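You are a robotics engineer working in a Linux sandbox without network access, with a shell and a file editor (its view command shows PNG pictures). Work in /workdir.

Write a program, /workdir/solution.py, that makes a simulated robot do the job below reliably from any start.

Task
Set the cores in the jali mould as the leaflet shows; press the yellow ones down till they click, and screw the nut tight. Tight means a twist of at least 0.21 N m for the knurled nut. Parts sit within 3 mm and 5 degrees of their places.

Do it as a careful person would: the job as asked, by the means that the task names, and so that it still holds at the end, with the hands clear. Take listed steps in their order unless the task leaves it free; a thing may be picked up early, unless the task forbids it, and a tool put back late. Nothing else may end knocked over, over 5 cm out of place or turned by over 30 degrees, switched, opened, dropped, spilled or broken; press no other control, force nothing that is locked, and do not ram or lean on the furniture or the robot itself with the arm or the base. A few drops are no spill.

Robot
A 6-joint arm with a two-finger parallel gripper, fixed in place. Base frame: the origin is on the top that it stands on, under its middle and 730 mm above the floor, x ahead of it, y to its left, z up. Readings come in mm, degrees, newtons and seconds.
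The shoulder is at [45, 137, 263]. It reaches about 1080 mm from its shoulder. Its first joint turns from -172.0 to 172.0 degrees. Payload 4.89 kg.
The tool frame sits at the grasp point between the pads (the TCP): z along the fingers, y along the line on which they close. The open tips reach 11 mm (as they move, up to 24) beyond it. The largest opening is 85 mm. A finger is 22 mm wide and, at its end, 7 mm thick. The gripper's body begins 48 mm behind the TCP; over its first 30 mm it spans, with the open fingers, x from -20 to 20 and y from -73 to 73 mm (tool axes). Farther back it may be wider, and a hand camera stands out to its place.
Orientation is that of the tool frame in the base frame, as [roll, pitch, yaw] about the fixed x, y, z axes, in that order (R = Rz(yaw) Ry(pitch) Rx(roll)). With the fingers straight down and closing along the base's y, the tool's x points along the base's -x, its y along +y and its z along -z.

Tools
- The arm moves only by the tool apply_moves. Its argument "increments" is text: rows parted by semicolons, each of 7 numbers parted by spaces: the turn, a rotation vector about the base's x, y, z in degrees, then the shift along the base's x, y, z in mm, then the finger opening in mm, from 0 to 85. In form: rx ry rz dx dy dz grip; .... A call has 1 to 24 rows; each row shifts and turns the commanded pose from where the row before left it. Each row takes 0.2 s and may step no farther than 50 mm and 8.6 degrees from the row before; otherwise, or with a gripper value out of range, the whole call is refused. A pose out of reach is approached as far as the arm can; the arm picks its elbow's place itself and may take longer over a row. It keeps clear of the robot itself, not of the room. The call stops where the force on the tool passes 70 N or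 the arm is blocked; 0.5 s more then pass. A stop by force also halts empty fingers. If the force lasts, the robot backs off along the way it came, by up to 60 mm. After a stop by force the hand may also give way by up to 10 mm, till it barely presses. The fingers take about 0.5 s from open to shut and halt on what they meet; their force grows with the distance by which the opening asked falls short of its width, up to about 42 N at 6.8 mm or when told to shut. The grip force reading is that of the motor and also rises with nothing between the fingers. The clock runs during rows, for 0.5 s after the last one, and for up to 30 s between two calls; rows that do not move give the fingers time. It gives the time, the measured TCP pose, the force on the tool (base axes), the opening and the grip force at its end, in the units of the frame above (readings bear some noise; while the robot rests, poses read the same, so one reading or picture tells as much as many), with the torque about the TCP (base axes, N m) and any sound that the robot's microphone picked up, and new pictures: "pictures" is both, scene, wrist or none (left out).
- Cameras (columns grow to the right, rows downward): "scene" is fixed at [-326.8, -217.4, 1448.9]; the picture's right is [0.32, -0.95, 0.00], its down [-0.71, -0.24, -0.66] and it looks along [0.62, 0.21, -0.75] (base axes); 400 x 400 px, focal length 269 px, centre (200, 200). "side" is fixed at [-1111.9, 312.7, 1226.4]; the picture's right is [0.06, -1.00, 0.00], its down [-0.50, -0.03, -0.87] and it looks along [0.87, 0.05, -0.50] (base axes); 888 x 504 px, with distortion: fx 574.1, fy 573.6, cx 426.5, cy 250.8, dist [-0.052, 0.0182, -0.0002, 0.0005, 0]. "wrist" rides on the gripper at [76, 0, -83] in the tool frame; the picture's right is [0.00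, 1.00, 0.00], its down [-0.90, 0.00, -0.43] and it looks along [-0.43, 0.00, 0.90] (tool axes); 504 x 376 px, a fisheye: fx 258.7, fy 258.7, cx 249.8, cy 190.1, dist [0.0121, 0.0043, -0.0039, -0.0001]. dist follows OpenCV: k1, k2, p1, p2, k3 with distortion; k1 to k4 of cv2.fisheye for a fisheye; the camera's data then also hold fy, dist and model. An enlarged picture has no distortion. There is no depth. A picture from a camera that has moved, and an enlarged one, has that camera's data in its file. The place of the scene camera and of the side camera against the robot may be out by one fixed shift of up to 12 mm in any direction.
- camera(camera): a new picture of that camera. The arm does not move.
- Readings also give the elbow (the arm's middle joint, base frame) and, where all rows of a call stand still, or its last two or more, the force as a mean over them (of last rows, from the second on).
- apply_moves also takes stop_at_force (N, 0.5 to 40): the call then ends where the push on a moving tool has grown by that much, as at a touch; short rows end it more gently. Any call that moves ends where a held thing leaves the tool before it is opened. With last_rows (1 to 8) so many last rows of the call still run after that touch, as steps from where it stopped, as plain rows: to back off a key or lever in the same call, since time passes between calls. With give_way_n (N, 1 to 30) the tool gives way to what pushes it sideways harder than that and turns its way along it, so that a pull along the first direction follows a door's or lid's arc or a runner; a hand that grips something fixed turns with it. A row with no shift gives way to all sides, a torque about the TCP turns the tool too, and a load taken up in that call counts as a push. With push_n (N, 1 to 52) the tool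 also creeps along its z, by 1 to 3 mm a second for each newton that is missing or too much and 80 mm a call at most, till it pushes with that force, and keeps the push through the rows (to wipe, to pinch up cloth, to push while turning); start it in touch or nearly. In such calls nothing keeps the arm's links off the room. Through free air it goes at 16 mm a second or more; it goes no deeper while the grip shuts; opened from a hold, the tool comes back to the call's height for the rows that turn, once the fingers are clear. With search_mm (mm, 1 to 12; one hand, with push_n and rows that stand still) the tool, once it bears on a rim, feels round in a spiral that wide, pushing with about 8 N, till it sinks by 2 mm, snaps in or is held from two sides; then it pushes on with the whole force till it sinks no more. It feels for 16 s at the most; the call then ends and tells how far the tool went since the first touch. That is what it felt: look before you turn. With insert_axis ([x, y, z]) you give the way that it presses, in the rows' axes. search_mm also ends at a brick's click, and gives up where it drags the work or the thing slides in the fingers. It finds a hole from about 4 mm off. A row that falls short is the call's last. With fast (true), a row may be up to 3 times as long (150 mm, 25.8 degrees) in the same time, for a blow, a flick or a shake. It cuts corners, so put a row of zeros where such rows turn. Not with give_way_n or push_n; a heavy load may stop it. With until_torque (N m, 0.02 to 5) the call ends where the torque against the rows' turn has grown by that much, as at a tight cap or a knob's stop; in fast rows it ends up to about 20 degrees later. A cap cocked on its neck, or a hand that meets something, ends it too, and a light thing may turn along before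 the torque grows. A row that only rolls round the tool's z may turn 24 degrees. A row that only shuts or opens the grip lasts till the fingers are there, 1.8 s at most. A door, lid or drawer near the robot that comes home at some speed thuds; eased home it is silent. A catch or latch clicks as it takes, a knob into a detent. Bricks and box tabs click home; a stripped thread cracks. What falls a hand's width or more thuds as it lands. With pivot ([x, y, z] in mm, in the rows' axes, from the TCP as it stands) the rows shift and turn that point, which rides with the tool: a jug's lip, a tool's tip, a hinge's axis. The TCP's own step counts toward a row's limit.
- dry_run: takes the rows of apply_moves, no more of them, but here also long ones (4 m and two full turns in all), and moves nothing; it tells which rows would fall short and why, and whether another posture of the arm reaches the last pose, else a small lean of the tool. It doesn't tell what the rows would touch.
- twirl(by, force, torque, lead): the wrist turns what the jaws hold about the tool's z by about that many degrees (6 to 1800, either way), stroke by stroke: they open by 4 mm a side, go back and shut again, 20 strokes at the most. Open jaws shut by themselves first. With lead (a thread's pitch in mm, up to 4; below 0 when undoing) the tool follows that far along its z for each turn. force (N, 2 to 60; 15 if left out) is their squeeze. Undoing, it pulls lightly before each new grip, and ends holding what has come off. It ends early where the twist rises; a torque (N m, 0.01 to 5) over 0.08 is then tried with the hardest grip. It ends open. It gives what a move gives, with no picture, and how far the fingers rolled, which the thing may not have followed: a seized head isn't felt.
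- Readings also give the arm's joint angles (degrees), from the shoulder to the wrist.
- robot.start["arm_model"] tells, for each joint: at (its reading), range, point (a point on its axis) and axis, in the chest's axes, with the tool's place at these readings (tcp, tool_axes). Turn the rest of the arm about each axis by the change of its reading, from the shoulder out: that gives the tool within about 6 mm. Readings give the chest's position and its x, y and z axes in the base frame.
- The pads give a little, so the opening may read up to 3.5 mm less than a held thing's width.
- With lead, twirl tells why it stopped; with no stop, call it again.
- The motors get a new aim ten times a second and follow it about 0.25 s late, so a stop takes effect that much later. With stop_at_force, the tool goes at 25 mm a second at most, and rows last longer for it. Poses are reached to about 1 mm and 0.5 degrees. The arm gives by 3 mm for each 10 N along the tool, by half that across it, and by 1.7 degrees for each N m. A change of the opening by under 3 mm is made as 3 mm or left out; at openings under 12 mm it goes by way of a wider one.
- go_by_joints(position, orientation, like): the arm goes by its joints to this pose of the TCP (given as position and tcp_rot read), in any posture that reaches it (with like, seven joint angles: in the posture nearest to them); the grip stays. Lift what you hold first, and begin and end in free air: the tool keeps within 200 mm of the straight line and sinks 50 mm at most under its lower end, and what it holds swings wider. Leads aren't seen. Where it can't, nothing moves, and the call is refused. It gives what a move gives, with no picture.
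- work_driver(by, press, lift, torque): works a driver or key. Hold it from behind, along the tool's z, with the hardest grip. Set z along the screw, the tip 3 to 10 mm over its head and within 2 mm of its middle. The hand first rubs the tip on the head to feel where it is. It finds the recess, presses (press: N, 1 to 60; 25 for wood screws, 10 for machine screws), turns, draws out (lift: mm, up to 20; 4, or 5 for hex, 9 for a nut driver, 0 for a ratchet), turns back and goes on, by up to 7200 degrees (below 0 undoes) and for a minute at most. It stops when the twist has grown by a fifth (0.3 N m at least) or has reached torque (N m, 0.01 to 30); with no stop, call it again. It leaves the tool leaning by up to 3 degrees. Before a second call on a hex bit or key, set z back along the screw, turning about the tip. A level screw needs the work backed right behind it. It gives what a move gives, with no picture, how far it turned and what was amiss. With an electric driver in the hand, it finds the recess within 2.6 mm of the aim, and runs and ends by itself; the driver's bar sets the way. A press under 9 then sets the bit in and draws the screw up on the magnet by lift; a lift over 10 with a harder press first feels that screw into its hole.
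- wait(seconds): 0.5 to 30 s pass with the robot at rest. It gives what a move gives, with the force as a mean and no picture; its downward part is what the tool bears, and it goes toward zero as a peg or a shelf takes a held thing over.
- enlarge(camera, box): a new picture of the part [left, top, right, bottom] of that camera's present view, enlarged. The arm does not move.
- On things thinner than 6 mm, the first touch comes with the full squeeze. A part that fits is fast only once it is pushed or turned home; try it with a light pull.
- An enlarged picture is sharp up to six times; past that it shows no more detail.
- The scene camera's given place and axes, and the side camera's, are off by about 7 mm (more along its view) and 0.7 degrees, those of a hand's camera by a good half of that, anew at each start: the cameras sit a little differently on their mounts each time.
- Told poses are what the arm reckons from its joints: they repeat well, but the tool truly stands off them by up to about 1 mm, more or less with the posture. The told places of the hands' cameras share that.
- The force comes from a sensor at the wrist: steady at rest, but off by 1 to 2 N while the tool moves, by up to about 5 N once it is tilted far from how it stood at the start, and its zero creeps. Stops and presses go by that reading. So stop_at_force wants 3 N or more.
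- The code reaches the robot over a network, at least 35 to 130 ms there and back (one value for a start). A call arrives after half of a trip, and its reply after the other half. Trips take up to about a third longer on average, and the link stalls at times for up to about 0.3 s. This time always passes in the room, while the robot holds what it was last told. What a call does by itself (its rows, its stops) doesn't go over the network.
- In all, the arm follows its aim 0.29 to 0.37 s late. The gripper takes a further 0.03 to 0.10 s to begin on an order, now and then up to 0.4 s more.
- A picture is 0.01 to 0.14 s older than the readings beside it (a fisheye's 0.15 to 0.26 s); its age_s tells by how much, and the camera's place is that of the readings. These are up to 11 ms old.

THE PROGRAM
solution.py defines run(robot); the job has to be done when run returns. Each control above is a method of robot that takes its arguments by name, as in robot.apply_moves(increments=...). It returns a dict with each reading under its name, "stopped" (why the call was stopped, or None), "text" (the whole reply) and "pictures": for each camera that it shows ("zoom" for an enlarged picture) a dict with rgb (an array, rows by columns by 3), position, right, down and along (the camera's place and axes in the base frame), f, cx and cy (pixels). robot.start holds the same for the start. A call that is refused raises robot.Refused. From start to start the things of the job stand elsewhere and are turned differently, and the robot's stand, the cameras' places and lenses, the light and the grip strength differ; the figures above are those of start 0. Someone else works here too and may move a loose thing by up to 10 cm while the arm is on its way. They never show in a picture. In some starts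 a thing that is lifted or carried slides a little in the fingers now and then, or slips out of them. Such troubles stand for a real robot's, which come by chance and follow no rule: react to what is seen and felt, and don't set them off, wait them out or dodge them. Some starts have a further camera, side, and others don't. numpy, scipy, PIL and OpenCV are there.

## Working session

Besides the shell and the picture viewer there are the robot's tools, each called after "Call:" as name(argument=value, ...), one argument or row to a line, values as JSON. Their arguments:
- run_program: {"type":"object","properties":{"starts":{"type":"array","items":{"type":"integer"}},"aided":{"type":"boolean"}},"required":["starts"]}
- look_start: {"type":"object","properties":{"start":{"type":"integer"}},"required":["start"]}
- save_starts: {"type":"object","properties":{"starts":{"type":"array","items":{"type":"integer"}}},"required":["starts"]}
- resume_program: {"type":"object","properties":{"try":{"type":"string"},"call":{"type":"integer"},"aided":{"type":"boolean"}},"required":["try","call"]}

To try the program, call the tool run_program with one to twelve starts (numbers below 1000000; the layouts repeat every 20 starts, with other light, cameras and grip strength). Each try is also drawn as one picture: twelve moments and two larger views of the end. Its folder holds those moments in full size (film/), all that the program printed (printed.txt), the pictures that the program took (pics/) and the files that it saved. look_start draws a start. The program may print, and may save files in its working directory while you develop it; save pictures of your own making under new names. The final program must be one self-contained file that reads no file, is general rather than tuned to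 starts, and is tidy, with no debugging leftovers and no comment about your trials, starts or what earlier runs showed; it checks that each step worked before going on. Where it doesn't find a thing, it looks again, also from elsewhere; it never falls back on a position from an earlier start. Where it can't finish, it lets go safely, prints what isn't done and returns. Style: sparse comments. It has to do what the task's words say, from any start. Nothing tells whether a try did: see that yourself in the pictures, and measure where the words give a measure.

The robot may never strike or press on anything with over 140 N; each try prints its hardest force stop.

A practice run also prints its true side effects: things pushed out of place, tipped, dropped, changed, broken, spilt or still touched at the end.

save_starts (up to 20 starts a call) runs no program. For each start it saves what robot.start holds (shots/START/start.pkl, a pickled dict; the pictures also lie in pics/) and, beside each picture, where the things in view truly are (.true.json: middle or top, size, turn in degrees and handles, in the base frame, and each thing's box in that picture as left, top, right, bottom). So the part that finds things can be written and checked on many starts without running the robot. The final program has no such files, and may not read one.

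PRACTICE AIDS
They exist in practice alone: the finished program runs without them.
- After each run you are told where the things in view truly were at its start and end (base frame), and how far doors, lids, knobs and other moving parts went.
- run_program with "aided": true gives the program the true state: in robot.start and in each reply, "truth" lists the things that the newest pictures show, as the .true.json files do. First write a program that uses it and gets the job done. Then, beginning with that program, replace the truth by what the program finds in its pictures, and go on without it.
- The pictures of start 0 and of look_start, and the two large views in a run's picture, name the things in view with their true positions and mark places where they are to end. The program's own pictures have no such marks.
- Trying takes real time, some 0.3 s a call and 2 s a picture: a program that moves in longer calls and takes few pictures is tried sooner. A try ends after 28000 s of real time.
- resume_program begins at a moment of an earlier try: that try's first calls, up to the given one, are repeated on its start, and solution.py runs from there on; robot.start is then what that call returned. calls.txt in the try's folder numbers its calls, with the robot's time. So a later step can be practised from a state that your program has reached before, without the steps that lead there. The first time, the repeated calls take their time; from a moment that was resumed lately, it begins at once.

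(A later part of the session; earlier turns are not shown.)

Call:
run_program(
  starts=[65,66,67,68,69,70,71,72,73,74],
)

```text
start 65: the program ran to its end; ended at 926 s after 571 calls; force stops 0; side effects: none; picture: runs/035_start65/film.png
truly, at the start (base frame, mm): petal core middle [364.0, -113.0, 29.0], turned -175.0 degrees; petal core middle [714.0, -261.0, 29.0], turned -128.0 degrees; petal core middle [754.0, -383.0, 29.0], turned 10.0 degrees; petal core middle [764.0, -491.0, 29.0], turned 56.0 degrees; fan core middle [267.0, -385.0, 29.0], turned -53.0 degrees; fan core middle [233.0, -313.0, 29.0], turned -179.0 degrees; fan core middle [134.0, -367.0, 29.0], turned -81.0 degrees; fan core middle [291.0, -479.0, 29.0], turned 48.0 degrees; centre core middle [279.0, -220.0, 26.0], turned -83.0 degrees; small round core middle [757.0, -143.0, 12.0], turned 107.0 degrees; small round core middle [910.0, -219.0, 12.0], turned 141.0 degrees; knurled nut middle [214.0, -575.0, 8.0], turned 103.0 degrees
truly, at the end (base frame, mm): petal core middle [436.0, -276.0, 33.0], turned 135.0 degrees; petal core middle [563.0, -276.0, 33.0], turned -135.0 degrees; petal core middle [564.0, -403.0, 33.0], turned -45.0 degrees; petal core middle [436.0, -404.0, 33.0], turned 45.0 degrees; fan core middle [407.0, -340.0, 33.0], turned -90.0 degrees; fan core middle [500.0, -433.0, 33.0], turned 0.0 degrees; fan core middle [499.0, -246.0, 33.0], turned 180.0 degrees; fan core middle [593.0, -339.0, 33.0], turned 90.0 degrees; centre core middle [499.0, -339.0, 30.0], turned -23.0 degrees; small round core middle [500.0, -287.0, 33.0], turned 91.0 degrees; small round core middle [553.0, -340.0, 33.0], turned -162.0 degrees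; small round core middle [447.0, -340.0, 33.0], turned 17.0 degrees; small round core middle [500.0, -393.0, 33.0], turned 87.0 degrees; knurled nut middle [500.0, -340.0, 64.0], turned 109.0 degrees; jali mould middle [500.0, -340.0, 37.0], turned 180.0 degrees; leaflet middle [474.0, -666.0, 133.0], turned -178.0 degrees
seated 14 t 926.3 cpu 48 troubles 1

start 66: the program ran to its end; ended at 1074 s after 668 calls; force stops 0; side effects: none; picture: runs/035_start66/film.png
truly, at the start (base frame, mm): petal core middle [587.0, -111.0, 29.0], turned 19.0 degrees; petal core middle [727.0, -431.0, 29.0], turned 121.0 degrees; petal core middle [839.0, -262.0, 29.0], turned -98.0 degrees; petal core middle [919.0, -435.0, 29.0], turned 157.0 degrees; fan core middle [295.0, -432.0, 29.0], turned -93.0 degrees; fan core middle [125.0, -494.0, 29.0], turned -68.0 degrees; fan core middle [394.0, -126.0, 29.0], turned 154.0 degrees; fan core middle [287.0, -304.0, 29.0], turned 10.0 degrees; centre core middle [259.0, -181.0, 26.0], turned 106.0 degrees; small round core middle [705.0, -298.0, 12.0], turned 35.0 degrees; small round core middle [671.0, -130.0, 12.0], turned 88.0 degrees; small round core middle [586.0, -519.0, 12.0], turned 179.0 degrees; small round core middle [819.0, -119.0, 12.0], turned 8.0 degrees; knurled nut middle [298.0, -110.0, 8.0], turned 30.0 degrees; jali mould middle [500.0, -340.0, 37.0], turned 180.0 degrees
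truly, at the end (base frame, mm): petal core middle [564.0, -276.0, 33.0], turned 45.0 degrees; petal core middle [564.0, -403.0, 33.0], turned 135.0 degrees; petal core middle [437.0, -403.0, 33.0], turned -135.0 degrees; petal core middle [437.0, -276.0, 33.0], turned 135.0 degrees; fan core middle [500.0, -432.0, 33.0], turned 0.0 degrees; fan core middle [593.0, -340.0, 33.0], turned 90.0 degrees; fan core middle [407.0, -340.0, 33.0], turned -90.0 degrees; fan core middle [500.0, -247.0, 33.0], turned 180.0 degrees; centre core middle [500.0, -340.0, 30.0], turned 146.0 degrees; small round core middle [553.0, -340.0, 33.0], turned 29.0 degrees; small round core middle [500.0, -393.0, 33.0], turned 29.0 degrees; small round core middle [447.0, -340.0, 33.0], turned 36.0 degrees; small round core middle [500.0, -287.0, 33.0], turned -104.0 degrees; knurled nut middle [500.0, -340.0, 64.0], turned -6.0 degrees; jali mould middle [500.0, -340.0, 37.0], turned 180.0 degrees; leaflet middle [493.0, -661.0, 133.0], turned 177.0 degrees
seated 14 t 1073.8 cpu 59 troubles 4

start 67: the program ran to its end; ended at 923 s after 531 calls; force stops 0; side effects: none; picture: runs/035_start67/film.png
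truly, at the start (base frame, mm): petal core middle [845.0, -158.0, 29.0], turned -28.0 degrees; petal core middle [945.0, -360.0, 29.0], turned 69.0 degrees; petal core middle [926.0, -484.0, 29.0], turned -167.0 degrees; petal core middle [770.0, -489.0, 29.0], turned 78.0 degrees; fan core middle [429.0, -89.0, 29.0], turned 70.0 degrees; fan core middle [274.0, -497.0, 29.0], turned -69.0 degrees; fan core middle [335.0, -366.0, 29.0], turned 37.0 degrees; fan core middle [363.0, -240.0, 29.0], turned -84.0 degrees; centre core middle [245.0, -312.0, 26.0], turned -41.0 degrees; small round core middle [864.0, -330.0, 12.0], turned 101.0 degrees; small round core middle [944.0, -244.0, 12.0], turned -122.0 degrees; small round core middle [821.0, -241.0, 12.0], turned 180.0 degrees; small round core middle [696.0, -95.0, 12.0], turned -34.0 degrees; knurled nut middle [367.0, -510.0, 8.0], turned -130.0 degrees
truly, at the end (base frame, mm): petal core middle [613.0, -275.0, 33.0], turned -135.0 degrees; petal core middle [485.0, -403.0, 33.0], turned 45.0 degrees; petal core middle [486.0, -276.0, 33.0], turned 135.0 degrees; petal core middle [614.0, -404.0, 33.0], turned 135.0 degrees; fan core middle [550.0, -247.0, 33.0], turned -180.0 degrees; fan core middle [550.0, -433.0, 33.0], turned 0.0 degrees; fan core middle [643.0, -339.0, 33.0], turned 90.0 degrees; fan core middle [456.0, -340.0, 33.0], turned -91.0 degrees; centre core middle [550.0, -339.0, 30.0], turned 4.0 degrees; small round core middle [550.0, -393.0, 33.0], turned -133.0 degrees; small round core middle [497.0, -340.0, 33.0], turned 178.0 degrees; small round core middle [550.0, -287.0, 33.0], turned 75.0 degrees; small round core middle [603.0, -340.0, 33.0], turned 16.0 degrees; knurled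 nut middle [550.0, -340.0, 64.0], turned -132.0 degrees; jali mould middle [550.0, -340.0, 37.0], turned -180.0 degrees; leaflet middle [552.0, -668.0, 133.0], turned 178.0 degrees
seated 14 t 923.0 cpu 45 troubles 0

start 68: the program ran to its end; ended at 936 s after 520 calls; force stops 0; side effects: none; picture: runs/035_start68/film.png
truly, at the start (base frame, mm): petal core middle [766.0, -119.0, 29.0], turned -106.0 degrees; petal core middle [767.0, -365.0, 29.0], turned -169.0 degrees; petal core middle [959.0, -214.0, 29.0], turned -152.0 degrees; petal core middle [747.0, -526.0, 29.0], turned 91.0 degrees; fan core middle [322.0, -224.0, 29.0], turned 130.0 degrees; fan core middle [458.0, -98.0, 29.0], turned 45.0 degrees; fan core middle [305.0, -389.0, 29.0], turned 161.0 degrees; fan core middle [322.0, -463.0, 29.0], turned -27.0 degrees; centre core middle [142.0, -449.0, 26.0], turned -71.0 degrees; small round core middle [874.0, -489.0, 12.0], turned 154.0 degrees; small round core middle [899.0, -413.0, 12.0], turned 125.0 degrees; small round core middle [765.0, -282.0, 12.0], turned -157.0 degrees; small round core middle [856.0, -198.0, 12.0], turned 94.0 degrees; knurled nut middle [354.0, -140.0, 8.0], turned -132.0 degrees; leaflet middle [463.0, -664.0, 133.0], turned -179.0 degrees
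truly, at the end (base frame, mm): petal core middle [614.0, -276.0, 33.0], turned -135.0 degrees; petal core middle [614.0, -403.0, 33.0], turned 135.0 degrees; petal core middle [487.0, -276.0, 33.0], turned 135.0 degrees; petal core middle [487.0, -403.0, 33.0], turned 45.0 degrees; fan core middle [550.0, -246.0, 33.0], turned -180.0 degrees; fan core middle [643.0, -339.0, 33.0], turned 90.0 degrees; fan core middle [457.0, -339.0, 33.0], turned -90.0 degrees; fan core middle [550.0, -433.0, 33.0], turned 0.0 degrees; centre core middle [550.0, -340.0, 30.0], turned -11.0 degrees; small round core middle [550.0, -392.0, 33.0], turned -29.0 degrees; small round core middle [497.0, -339.0, 33.0], turned 30.0 degrees; small round core middle [550.0, -286.0, 33.0], turned 89.0 degrees; small round core middle [603.0, -339.0, 33.0], turned -147.0 degrees; knurled nut middle [550.0, -339.0, 64.0], turned -163.0 degrees; jali mould middle [550.0, -339.0, 37.0], turned 180.0 degrees; leaflet middle [463.0, -664.0, 133.0], turned -179.0 degrees
seated 14 t 936.2 cpu 43 troubles 0

start 69: the program ran to its end; ended at 1056 s after 637 calls; force stops 0; side effects: none; picture: runs/035_start69/film.png
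truly, at the start (base frame, mm): petal core middle [770.0, -258.0, 29.0], turned 118.0 degrees; petal core middle [684.0, -450.0, 29.0], turned 47.0 degrees; petal core middle [793.0, -630.0, 29.0], turned 13.0 degrees; petal core middle [584.0, -574.0, 29.0], turned -115.0 degrees; fan core middle [334.0, -106.0, 29.0], turned -34.0 degrees; fan core middle [364.0, -10.0, 29.0], turned 17.0 degrees; fan core middle [628.0, -90.0, 29.0], turned 11.0 degrees; fan core middle [587.0, 71.0, 29.0], turned 33.0 degrees; centre core middle [498.0, 0.0, 26.0], turned 138.0 degrees; small round core middle [823.0, -170.0, 12.0], turned -109.0 degrees; small round core middle [666.0, -666.0, 12.0], turned 146.0 degrees; small round core middle [796.0, -386.0, 12.0], turned -62.0 degrees; small round core middle [716.0, -562.0, 12.0], turned 64.0 degrees; knurled nut middle [451.0, 135.0, 8.0], turned -140.0 degrees; leaflet middle [270.0, -512.0, 133.0], turned 135.0 degrees; jali mould middle [502.0, -276.0, 37.0], turned 135.0 degrees
truly, at the end (base frame, mm): petal core middle [502.0, -366.0, 33.0], turned 90.0 degrees; petal core middle [592.0, -276.0, 33.0], turned 0.0 degrees; petal core middle [412.0, -276.0, 33.0], turned 0.0 degrees; petal core middle [502.0, -186.0, 33.0], turned -90.0 degrees; fan core middle [436.0, -210.0, 33.0], turned -135.0 degrees; fan core middle [567.0, -342.0, 33.0], turned 45.0 degrees; fan core middle [568.0, -210.0, 33.0], turned 135.0 degrees; fan core middle [436.0, -341.0, 33.0], turned -45.0 degrees; centre core middle [502.0, -276.0, 30.0], turned 92.0 degrees; small round core middle [539.0, -313.0, 33.0], turned 25.0 degrees; small round core middle [464.0, -313.0, 33.0], turned 71.0 degrees; small round core middle [539.0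, -238.0, 33.0], turned 19.0 degrees; small round core middle [464.0, -238.0, 33.0], turned -106.0 degrees; knurled nut middle [502.0, -275.0, 64.0], turned 126.0 degrees; jali mould middle [502.0, -275.0, 37.0], turned 135.0 degrees; leaflet middle [270.0, -512.0, 133.0], turned 135.0 degrees
seated 14 t 1055.9 cpu 64 troubles 0

start 70: the program ran to its end; ended at 1010 s after 569 calls; force stops 0; side effects: none; picture: runs/035_start70/film.png
truly, at the start (base frame, mm): petal core middle [846.0, -313.0, 29.0], turned -67.0 degrees; petal core middle [628.0, -76.0, 29.0], turned 81.0 degrees; petal core middle [1006.0, -411.0, 29.0], turned 9.0 degrees; petal core middle [832.0, -451.0, 29.0], turned 97.0 degrees; fan core middle [519.0, -143.0, 29.0], turned -153.0 degrees; fan core middle [226.0, -220.0, 29.0], turned 109.0 degrees; fan core middle [231.0, -490.0, 29.0], turned -136.0 degrees; fan core middle [334.0, -379.0, 29.0], turned 5.0 degrees; centre core middle [382.0, -292.0, 26.0], turned 12.0 degrees; small round core middle [894.0, -589.0, 12.0], turned 179.0 degrees; small round core middle [962.0, -165.0, 12.0], turned 160.0 degrees; small round core middle [945.0, -258.0, 12.0], turned -154.0 degrees; knurled nut middle [413.0, -201.0, 8.0], turned -119.0 degrees
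truly, at the end (base frame, mm): petal core middle [664.0, -275.0, 33.0], turned -135.0 degrees; petal core middle [537.0, -276.0, 33.0], turned 135.0 degrees; petal core middle [537.0, -403.0, 33.0], turned 45.0 degrees; petal core middle [664.0, -403.0, 33.0], turned 135.0 degrees; fan core middle [600.0, -247.0, 33.0], turned 180.0 degrees; fan core middle [693.0, -340.0, 33.0], turned 90.0 degrees; fan core middle [600.0, -433.0, 33.0], turned 0.0 degrees; fan core middle [507.0, -340.0, 33.0], turned -90.0 degrees; centre core middle [600.0, -340.0, 30.0], turned 27.0 degrees; small round core middle [653.0, -340.0, 33.0], turned 46.0 degrees; small round core middle [600.0, -393.0, 33.0], turned 77.0 degrees; small round core middle [547.0, -340.0, 33.0], turned 46.0 degrees; small round core middle [600.0, -287.0, 33.0], turned 90.0 degrees; knurled nut middle [600.0, -340.0, 64.0], turned -132.0 degrees; jali mould middle [600.0, -340.0, 37.0], turned 180.0 degrees; leaflet middle [559.0, -663.0, 133.0], turned 180.0 degrees
seated 14 t 1010.2 cpu 52 troubles 0

start 71: the program ran to its end; ended at 1176 s after 690 calls; force stops 0; side effects: none; picture: runs/035_start71/film.png
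truly, at the start (base frame, mm): petal core middle [485.0, -587.0, 29.0], turned -159.0 degrees; petal core middle [324.0, -674.0, 29.0], turned -123.0 degrees; petal core middle [101.0, -820.0, 29.0], turned 43.0 degrees; petal core middle [111.0, -650.0, 29.0], turned 162.0 degrees; fan core middle [282.0, -183.0, 29.0], turned 99.0 degrees; fan core middle [335.0, -134.0, 29.0], turned 121.0 degrees; fan core middle [437.0, -173.0, 29.0], turned -77.0 degrees; fan core middle [30.0, -264.0, 29.0], turned 117.0 degrees; centre core middle [491.0, -421.0, 26.0], turned 155.0 degrees; small round core middle [344.0, -782.0, 12.0], turned -93.0 degrees; small round core middle [435.0, -808.0, 12.0], turned 17.0 degrees; small round core middle [512.0, -689.0, 12.0], turned 136.0 degrees; small round core middle [300.0, -920.0, 12.0], turned -72.0 degrees; knurled nut middle [324.0, -250.0, 8.0], turned 121.0 degrees
truly, at the end (base frame, mm): petal core middle [323.0, -387.0, 33.0], turned -135.0 degrees; petal core middle [196.0, -514.0, 33.0], turned -135.0 degrees; petal core middle [196.0, -387.0, 33.0], turned 135.0 degrees; petal core middle [323.0, -514.0, 33.0], turned 135.0 degrees; fan core middle [353.0, -450.0, 33.0], turned 90.0 degrees; fan core middle [260.0, -543.0, 33.0], turned 0.0 degrees; fan core middle [260.0, -357.0, 33.0], turned -179.0 degrees; fan core middle [166.0, -450.0, 33.0], turned -90.0 degrees; centre core middle [259.0, -450.0, 30.0], turned 110.0 degrees; small round core middle [207.0, -450.0, 33.0], turned 11.0 degrees; small round core middle [260.0, -503.0, 33.0], turned -33.0 degrees; small round core middle [313.0, -450.0, 33.0], turned 15.0 degrees; small round core middle [260.0, -397.0, 33.0], turned -36.0 degrees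; knurled nut middle [260.0, -450.0, 64.0], turned 80.0 degrees; jali mould middle [260.0, -450.0, 37.0], turned 90.0 degrees; leaflet middle [-74.0, -557.0, 133.0], turned 91.0 degrees
seated 14 t 1176.3 cpu 66 troubles 2

start 72: the program ran to its end; ended at 1055 s after 608 calls; force stops 0; side effects: none; picture: runs/035_start72/film.png
truly, at the start (base frame, mm): petal core middle [680.0, 427.0, 29.0], turned -107.0 degrees; petal core middle [753.0, 304.0, 29.0], turned 149.0 degrees; petal core middle [720.0, 571.0, 29.0], turned -26.0 degrees; petal core middle [815.0, 202.0, 29.0], turned 78.0 degrees; fan core middle [276.0, 95.0, 29.0], turned 64.0 degrees; fan core middle [379.0, -16.0, 29.0], turned -76.0 degrees; fan core middle [303.0, -223.0, 29.0], turned 39.0 degrees; fan core middle [505.0, -108.0, 29.0], turned 156.0 degrees; centre core middle [433.0, -230.0, 26.0], turned 92.0 degrees; small round core middle [847.0, 393.0, 12.0], turned -150.0 degrees; small round core middle [523.0, 467.0, 12.0], turned -150.0 degrees; small round core middle [844.0, 509.0, 12.0], turned 61.0 degrees; small round core middle [866.0, 300.0, 12.0], turned -143.0 degrees; knurled nut middle [220.0, -64.0, 8.0], turned 150.0 degrees; jali mould middle [559.0, 148.0, 37.0], turned -135.0 degrees
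truly, at the end (base frame, mm): petal core middle [468.0, 149.0, 33.0], turned -180.0 degrees; petal core middle [559.0, 238.0, 33.0], turned 90.0 degrees; petal core middle [558.0, 58.0, 33.0], turned -90.0 degrees; petal core middle [648.0, 148.0, 33.0], turned 0.0 degrees; fan core middle [625.0, 214.0, 33.0], turned 135.0 degrees; fan core middle [493.0, 214.0, 33.0], turned -135.0 degrees; fan core middle [624.0, 83.0, 33.0], turned 45.0 degrees; fan core middle [493.0, 83.0, 33.0], turned -45.0 degrees; centre core middle [559.0, 148.0, 30.0], turned 137.0 degrees; small round core middle [521.0, 111.0, 33.0], turned 76.0 degrees; small round core middle [596.0, 186.0, 33.0], turned 105.0 degrees; small round core middle [595.0, 111.0, 33.0], turned 116.0 degrees; small round core middle [521.0, 186.0, 33.0], turned 133.0 degrees; knurled nut middle [558.0, 149.0, 64.0], turned -172.0 degrees; jali mould middle [558.0, 149.0, 37.0], turned -135.0 degrees; leaflet middle [811.0, -72.0, 133.0], turned -136.0 degrees
seated 14 t 1055.0 cpu 51 troubles 1

start 73: the program ran to its end; ended at 929 s after 526 calls; force stops 0; side effects: none; picture: runs/035_start73/film.png
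truly, at the start (base frame, mm): petal core middle [816.0, -262.0, 29.0], turned 82.0 degrees; petal core middle [639.0, -120.0, 29.0], turned -152.0 degrees; petal core middle [821.0, -455.0, 29.0], turned 85.0 degrees; petal core middle [984.0, -436.0, 29.0], turned 79.0 degrees; fan core middle [528.0, -58.0, 29.0], turned -86.0 degrees; fan core middle [321.0, -357.0, 29.0], turned -101.0 degrees; fan core middle [494.0, -521.0, 29.0], turned 170.0 degrees; fan core middle [397.0, -117.0, 29.0], turned -47.0 degrees; centre core middle [203.0, -390.0, 26.0], turned 134.0 degrees; small round core middle [928.0, -155.0, 12.0], turned 139.0 degrees; small round core middle [777.0, -22.0, 12.0], turned -45.0 degrees; small round core middle [773.0, -137.0, 12.0], turned -159.0 degrees; small round core middle [965.0, -307.0, 12.0], turned 94.0 degrees; knurled nut middle [263.0, -216.0, 8.0], turned -114.0 degrees; jali mould middle [600.0, -340.0, 37.0], turned 180.0 degrees
truly, at the end (base frame, mm): petal core middle [664.0, -276.0, 33.0], turned 44.0 degrees; petal core middle [537.0, -276.0, 33.0], turned 135.0 degrees; petal core middle [664.0, -404.0, 33.0], turned 135.0 degrees; petal core middle [536.0, -403.0, 33.0], turned 45.0 degrees; fan core middle [694.0, -340.0, 33.0], turned 90.0 degrees; fan core middle [600.0, -433.0, 33.0], turned 0.0 degrees; fan core middle [507.0, -340.0, 33.0], turned -90.0 degrees; fan core middle [601.0, -247.0, 33.0], turned -180.0 degrees; centre core middle [601.0, -340.0, 30.0], turned 179.0 degrees; small round core middle [600.0, -393.0, 33.0], turned -121.0 degrees; small round core middle [547.0, -340.0, 33.0], turned -5.0 degrees; small round core middle [653.0, -340.0, 33.0], turned 44.0 degrees; small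 round core middle [600.0, -287.0, 33.0], turned 73.0 degrees; knurled nut middle [600.0, -340.0, 64.0], turned -69.0 degrees; jali mould middle [600.0, -340.0, 37.0], turned 180.0 degrees; leaflet middle [600.0, -662.0, 133.0], turned 180.0 degrees
seated 14 t 928.7 cpu 45 troubles 0

start 74: the program ran to its end; ended at 1018 s after 613 calls; force stops 0; side effects: none; picture: runs/035_start74/film.png
truly, at the start (base frame, mm): petal core middle [928.0, -53.0, 29.0], turned -41.0 degrees; petal core middle [627.0, 66.0, 29.0], turned 91.0 degrees; petal core middle [951.0, -462.0, 29.0], turned -4.0 degrees; petal core middle [763.0, -136.0, 29.0], turned 49.0 degrees; fan core middle [409.0, -41.0, 29.0], turned 10.0 degrees; fan core middle [212.0, -305.0, 29.0], turned 87.0 degrees; fan core middle [300.0, -235.0, 29.0], turned 117.0 degrees; fan core middle [252.0, -431.0, 29.0], turned -21.0 degrees; centre core middle [91.0, -285.0, 26.0], turned -127.0 degrees; small round core middle [855.0, -361.0, 12.0], turned 126.0 degrees; small round core middle [959.0, -250.0, 12.0], turned -69.0 degrees; knurled nut middle [331.0, -139.0, 8.0], turned -40.0 degrees
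truly, at the end (base frame, mm): petal core middle [614.0, -303.0, 33.0], turned -45.0 degrees; petal core middle [486.0, -176.0, 33.0], turned 135.0 degrees; petal core middle [487.0, -303.0, 33.0], turned 45.0 degrees; petal core middle [614.0, -175.0, 33.0], turned 45.0 degrees; fan core middle [457.0, -240.0, 33.0], turned -90.0 degrees; fan core middle [550.0, -333.0, 33.0], turned 0.0 degrees; fan core middle [549.0, -147.0, 33.0], turned -180.0 degrees; fan core middle [643.0, -239.0, 33.0], turned 90.0 degrees; centre core middle [549.0, -240.0, 30.0], turned -21.0 degrees; small round core middle [550.0, -293.0, 33.0], turned 76.0 degrees; small round core middle [603.0, -240.0, 33.0], turned 43.0 degrees; small round core middle [550.0, -187.0, 33.0], turned 91.0 degrees; small round core middle [497.0, -240.0, 33.0], turned 41.0 degrees; knurled nut middle [550.0, -240.0, 64.0], turned -74.0 degrees; jali mould middle [550.0, -240.0, 37.0], turned -180.0 degrees; leaflet middle [564.0, -537.0, 133.0], turned 177.0 degrees
seated 14 t 1017.9 cpu 52 troubles 1
```

```bash
cd /workdir/runs && for s in 65 66 67 68 69 70 71 72 73 74; do f=035_start$s/notes.txt; echo "== $s snaps $(grep -c 'REPLY snap' $f) $(grep tighten $f | cut -c12-) pulls $(grep -c pressing $f)"; grep "TROUBLE\|REPLY" $f | grep -v "REPLY snap" | cut -c1-150 | sed 's/  */ /g'; done
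```

```text
== 65 snaps 4 tighten [0.38 0.44 0.38 0.38] 28.40 pulls 0
 299.1 v36 REPLY None | the twist at the wrist rose to the torque asked for | [ 499.5 -340. 84.6] 42.00
 634.8 v107 REPLY None | stopped in row 4: the held thing left the tool; the commanded pose is now the measured one | [ 754. -383.3 131.9] 0.00
 634.8 v107 TROUBLE Trouble('the petal core slipped out') [ 754. -383.3 131.9] 0.00
== 66 snaps 4 tighten [0.31 0.09 0.25 0.19 0.43 0.38 0.37 0.4 ] 27.90 pulls 0
 81.8 v19 REPLY None | stopped in row 5: the held thing left the tool; the commanded pose is now the measured one | [ 239.1 -333. 109.6] 0.00
 81.8 v19 TROUBLE Trouble('the centre core slipped out') [ 239.1 -333. 109.6] 0.00
 122.4 v29 REPLY None | stopped in row 3: it sank and bears again, or is held from two sides; the commanded pose is now the measured one | [ 499.6 -
 345.8 v46 REPLY None | the twist at the wrist rose to the torque asked for | [ 499.8 -339.4 86.3] 45.30
 445.1 v64 REPLY thud | stopped in row 4: the held thing left the tool; the commanded pose is now the measured one | [669.8 -94.6 212.1] 0.00
 445.1 v64 TROUBLE Trouble('the yellow core slipped out') [669.8 -94.6 212.1] 0.00
 758.1 v130 REPLY None | stopped in row 5: the held thing left the tool; the commanded pose is now the measured one | [ 727.5 -429.4 135.7] 0.00
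 758.1 v130 TROUBLE Trouble('the petal core slipped out') [ 727.5 -429.4 135.7] 0.00
 982.9 v189 REPLY None | stopped in row 6: the held thing left the tool; the commanded pose is now the measured one | [ 123.2 -494.1 136.1] 0.00
 982.9 v189 TROUBLE Trouble('the fan core slipped out') [ 123.2 -494.1 136.1] 0.00
== 67 snaps 4 tighten [0.27 0.43 0.48 0.62] 28.10 pulls 0
 279.8 v30 REPLY None | the twist at the wrist rose to the torque asked for | [ 550. -339.9 85.8] 45.20
== 68 snaps 4 tighten [0.26 0.46 0.5  0.5 ] 28.30 pulls 0
 282.2 v30 REPLY None | the twist at the wrist rose to the torque asked for | [ 549.3 -339.4 84.6] 42.00
== 69 snaps 4 tighten [0.13 0.26 0.32 0.55 0.51] 28.10 pulls 0
 81.3 v21 REPLY None | stopped in row 3: it sank and bears again, or is held from two sides; the commanded pose is now the measured one | [ 502.4 -
 285.3 v32 REPLY None | the twist at the wrist rose to the torque asked for | [ 501.4 -275.1 84.7] 42.10
== 70 snaps 4 tighten [0.39 0.45 0.45 0.4 ] 28.50 pulls 0
 315.5 v36 REPLY None | the twist at the wrist rose to the torque asked for | [ 599.7 -339.2 84.7] 42.20
== 71 snaps 4 tighten [0.2  0.43 0.45 0.34] 28.30 pulls 0
 313.4 v35 REPLY None | the twist at the wrist rose to the torque asked for | [ 259.3 -450. 85.4] 42.00
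 890.9 v162 REPLY None | stopped in row 4: the held thing left the tool; the commanded pose is now the measured one | [ 364.3 -203.1 138.3] 0.00
 890.9 v162 TROUBLE Trouble('the fan core slipped out') [ 364.3 -203.1 138.3] 0.00
 944.0 v175 REPLY None | stopped in row 6: the held thing left the tool; the commanded pose is now the measured one | [ 36.2 -272.6 137.3] 0.00
 944.0 v175 TROUBLE Trouble('the fan core slipped out') [ 36.2 -272.6 137.3] 0.00
== 72 snaps 4 tighten [0.23 0.32 0.41 0.41 0.36] 27.90 pulls 0
 304.4 v36 REPLY None | the twist at the wrist rose to the torque asked for | [558.3 148.9 84.2] 42.00
 903.6 v161 REPLY None | stopped in row 7: the held thing left the tool; the commanded pose is now the measured one | [536.7 25.9 148.8] 0.00
 903.6 v161 TROUBLE Trouble('the fan core slipped out') [536.7 25.9 148.8] 0.00
== 73 snaps 4 tighten [0.17 0.2  0.38 0.43 0.38 0.38] 27.90 pulls 0
 325.2 v37 REPLY None | the twist at the wrist rose to the torque asked for | [ 600.2 -339.4 85.3] 45.20
== 74 snaps 4 tighten [0.33 0.49 0.56 0.63] 28.00 pulls 0
 338.0 v42 REPLY None | the twist at the wrist rose to the torque asked for | [ 549.9 -240. 85.7] 45.20
 651.2 v104 TROUBLE Trouble('the petal core has moved') [ 763.2 -135.9 66.5] 27.50
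```

```bash
cd /workdir/dev && cat final.sh && sh final.sh && python lint.py ../solution.py; grep -c 'note(' ../solution.py; wc -l ../solution.py; grep -n 'open(\|pickle\|truth' ../solution.py | head; md5sum ../solution.py
```

```text
cd /workdir/dev; cat p1_geom.py p2_models.py p3_vision.py p4_arm.py p5_find.py p6_scene.py p7_plan.py p8_job.py | grep -v '^ *note(' > ${1:-../solution.py}; python -m py_compile ${1:-../solution.py} && wc -l ${1:-../solution.py}
2096 ../solution.py
unused def run
0
2096 ../solution.py
5a1c59675dda5c05361ef35231f99925  ../solution.py
```

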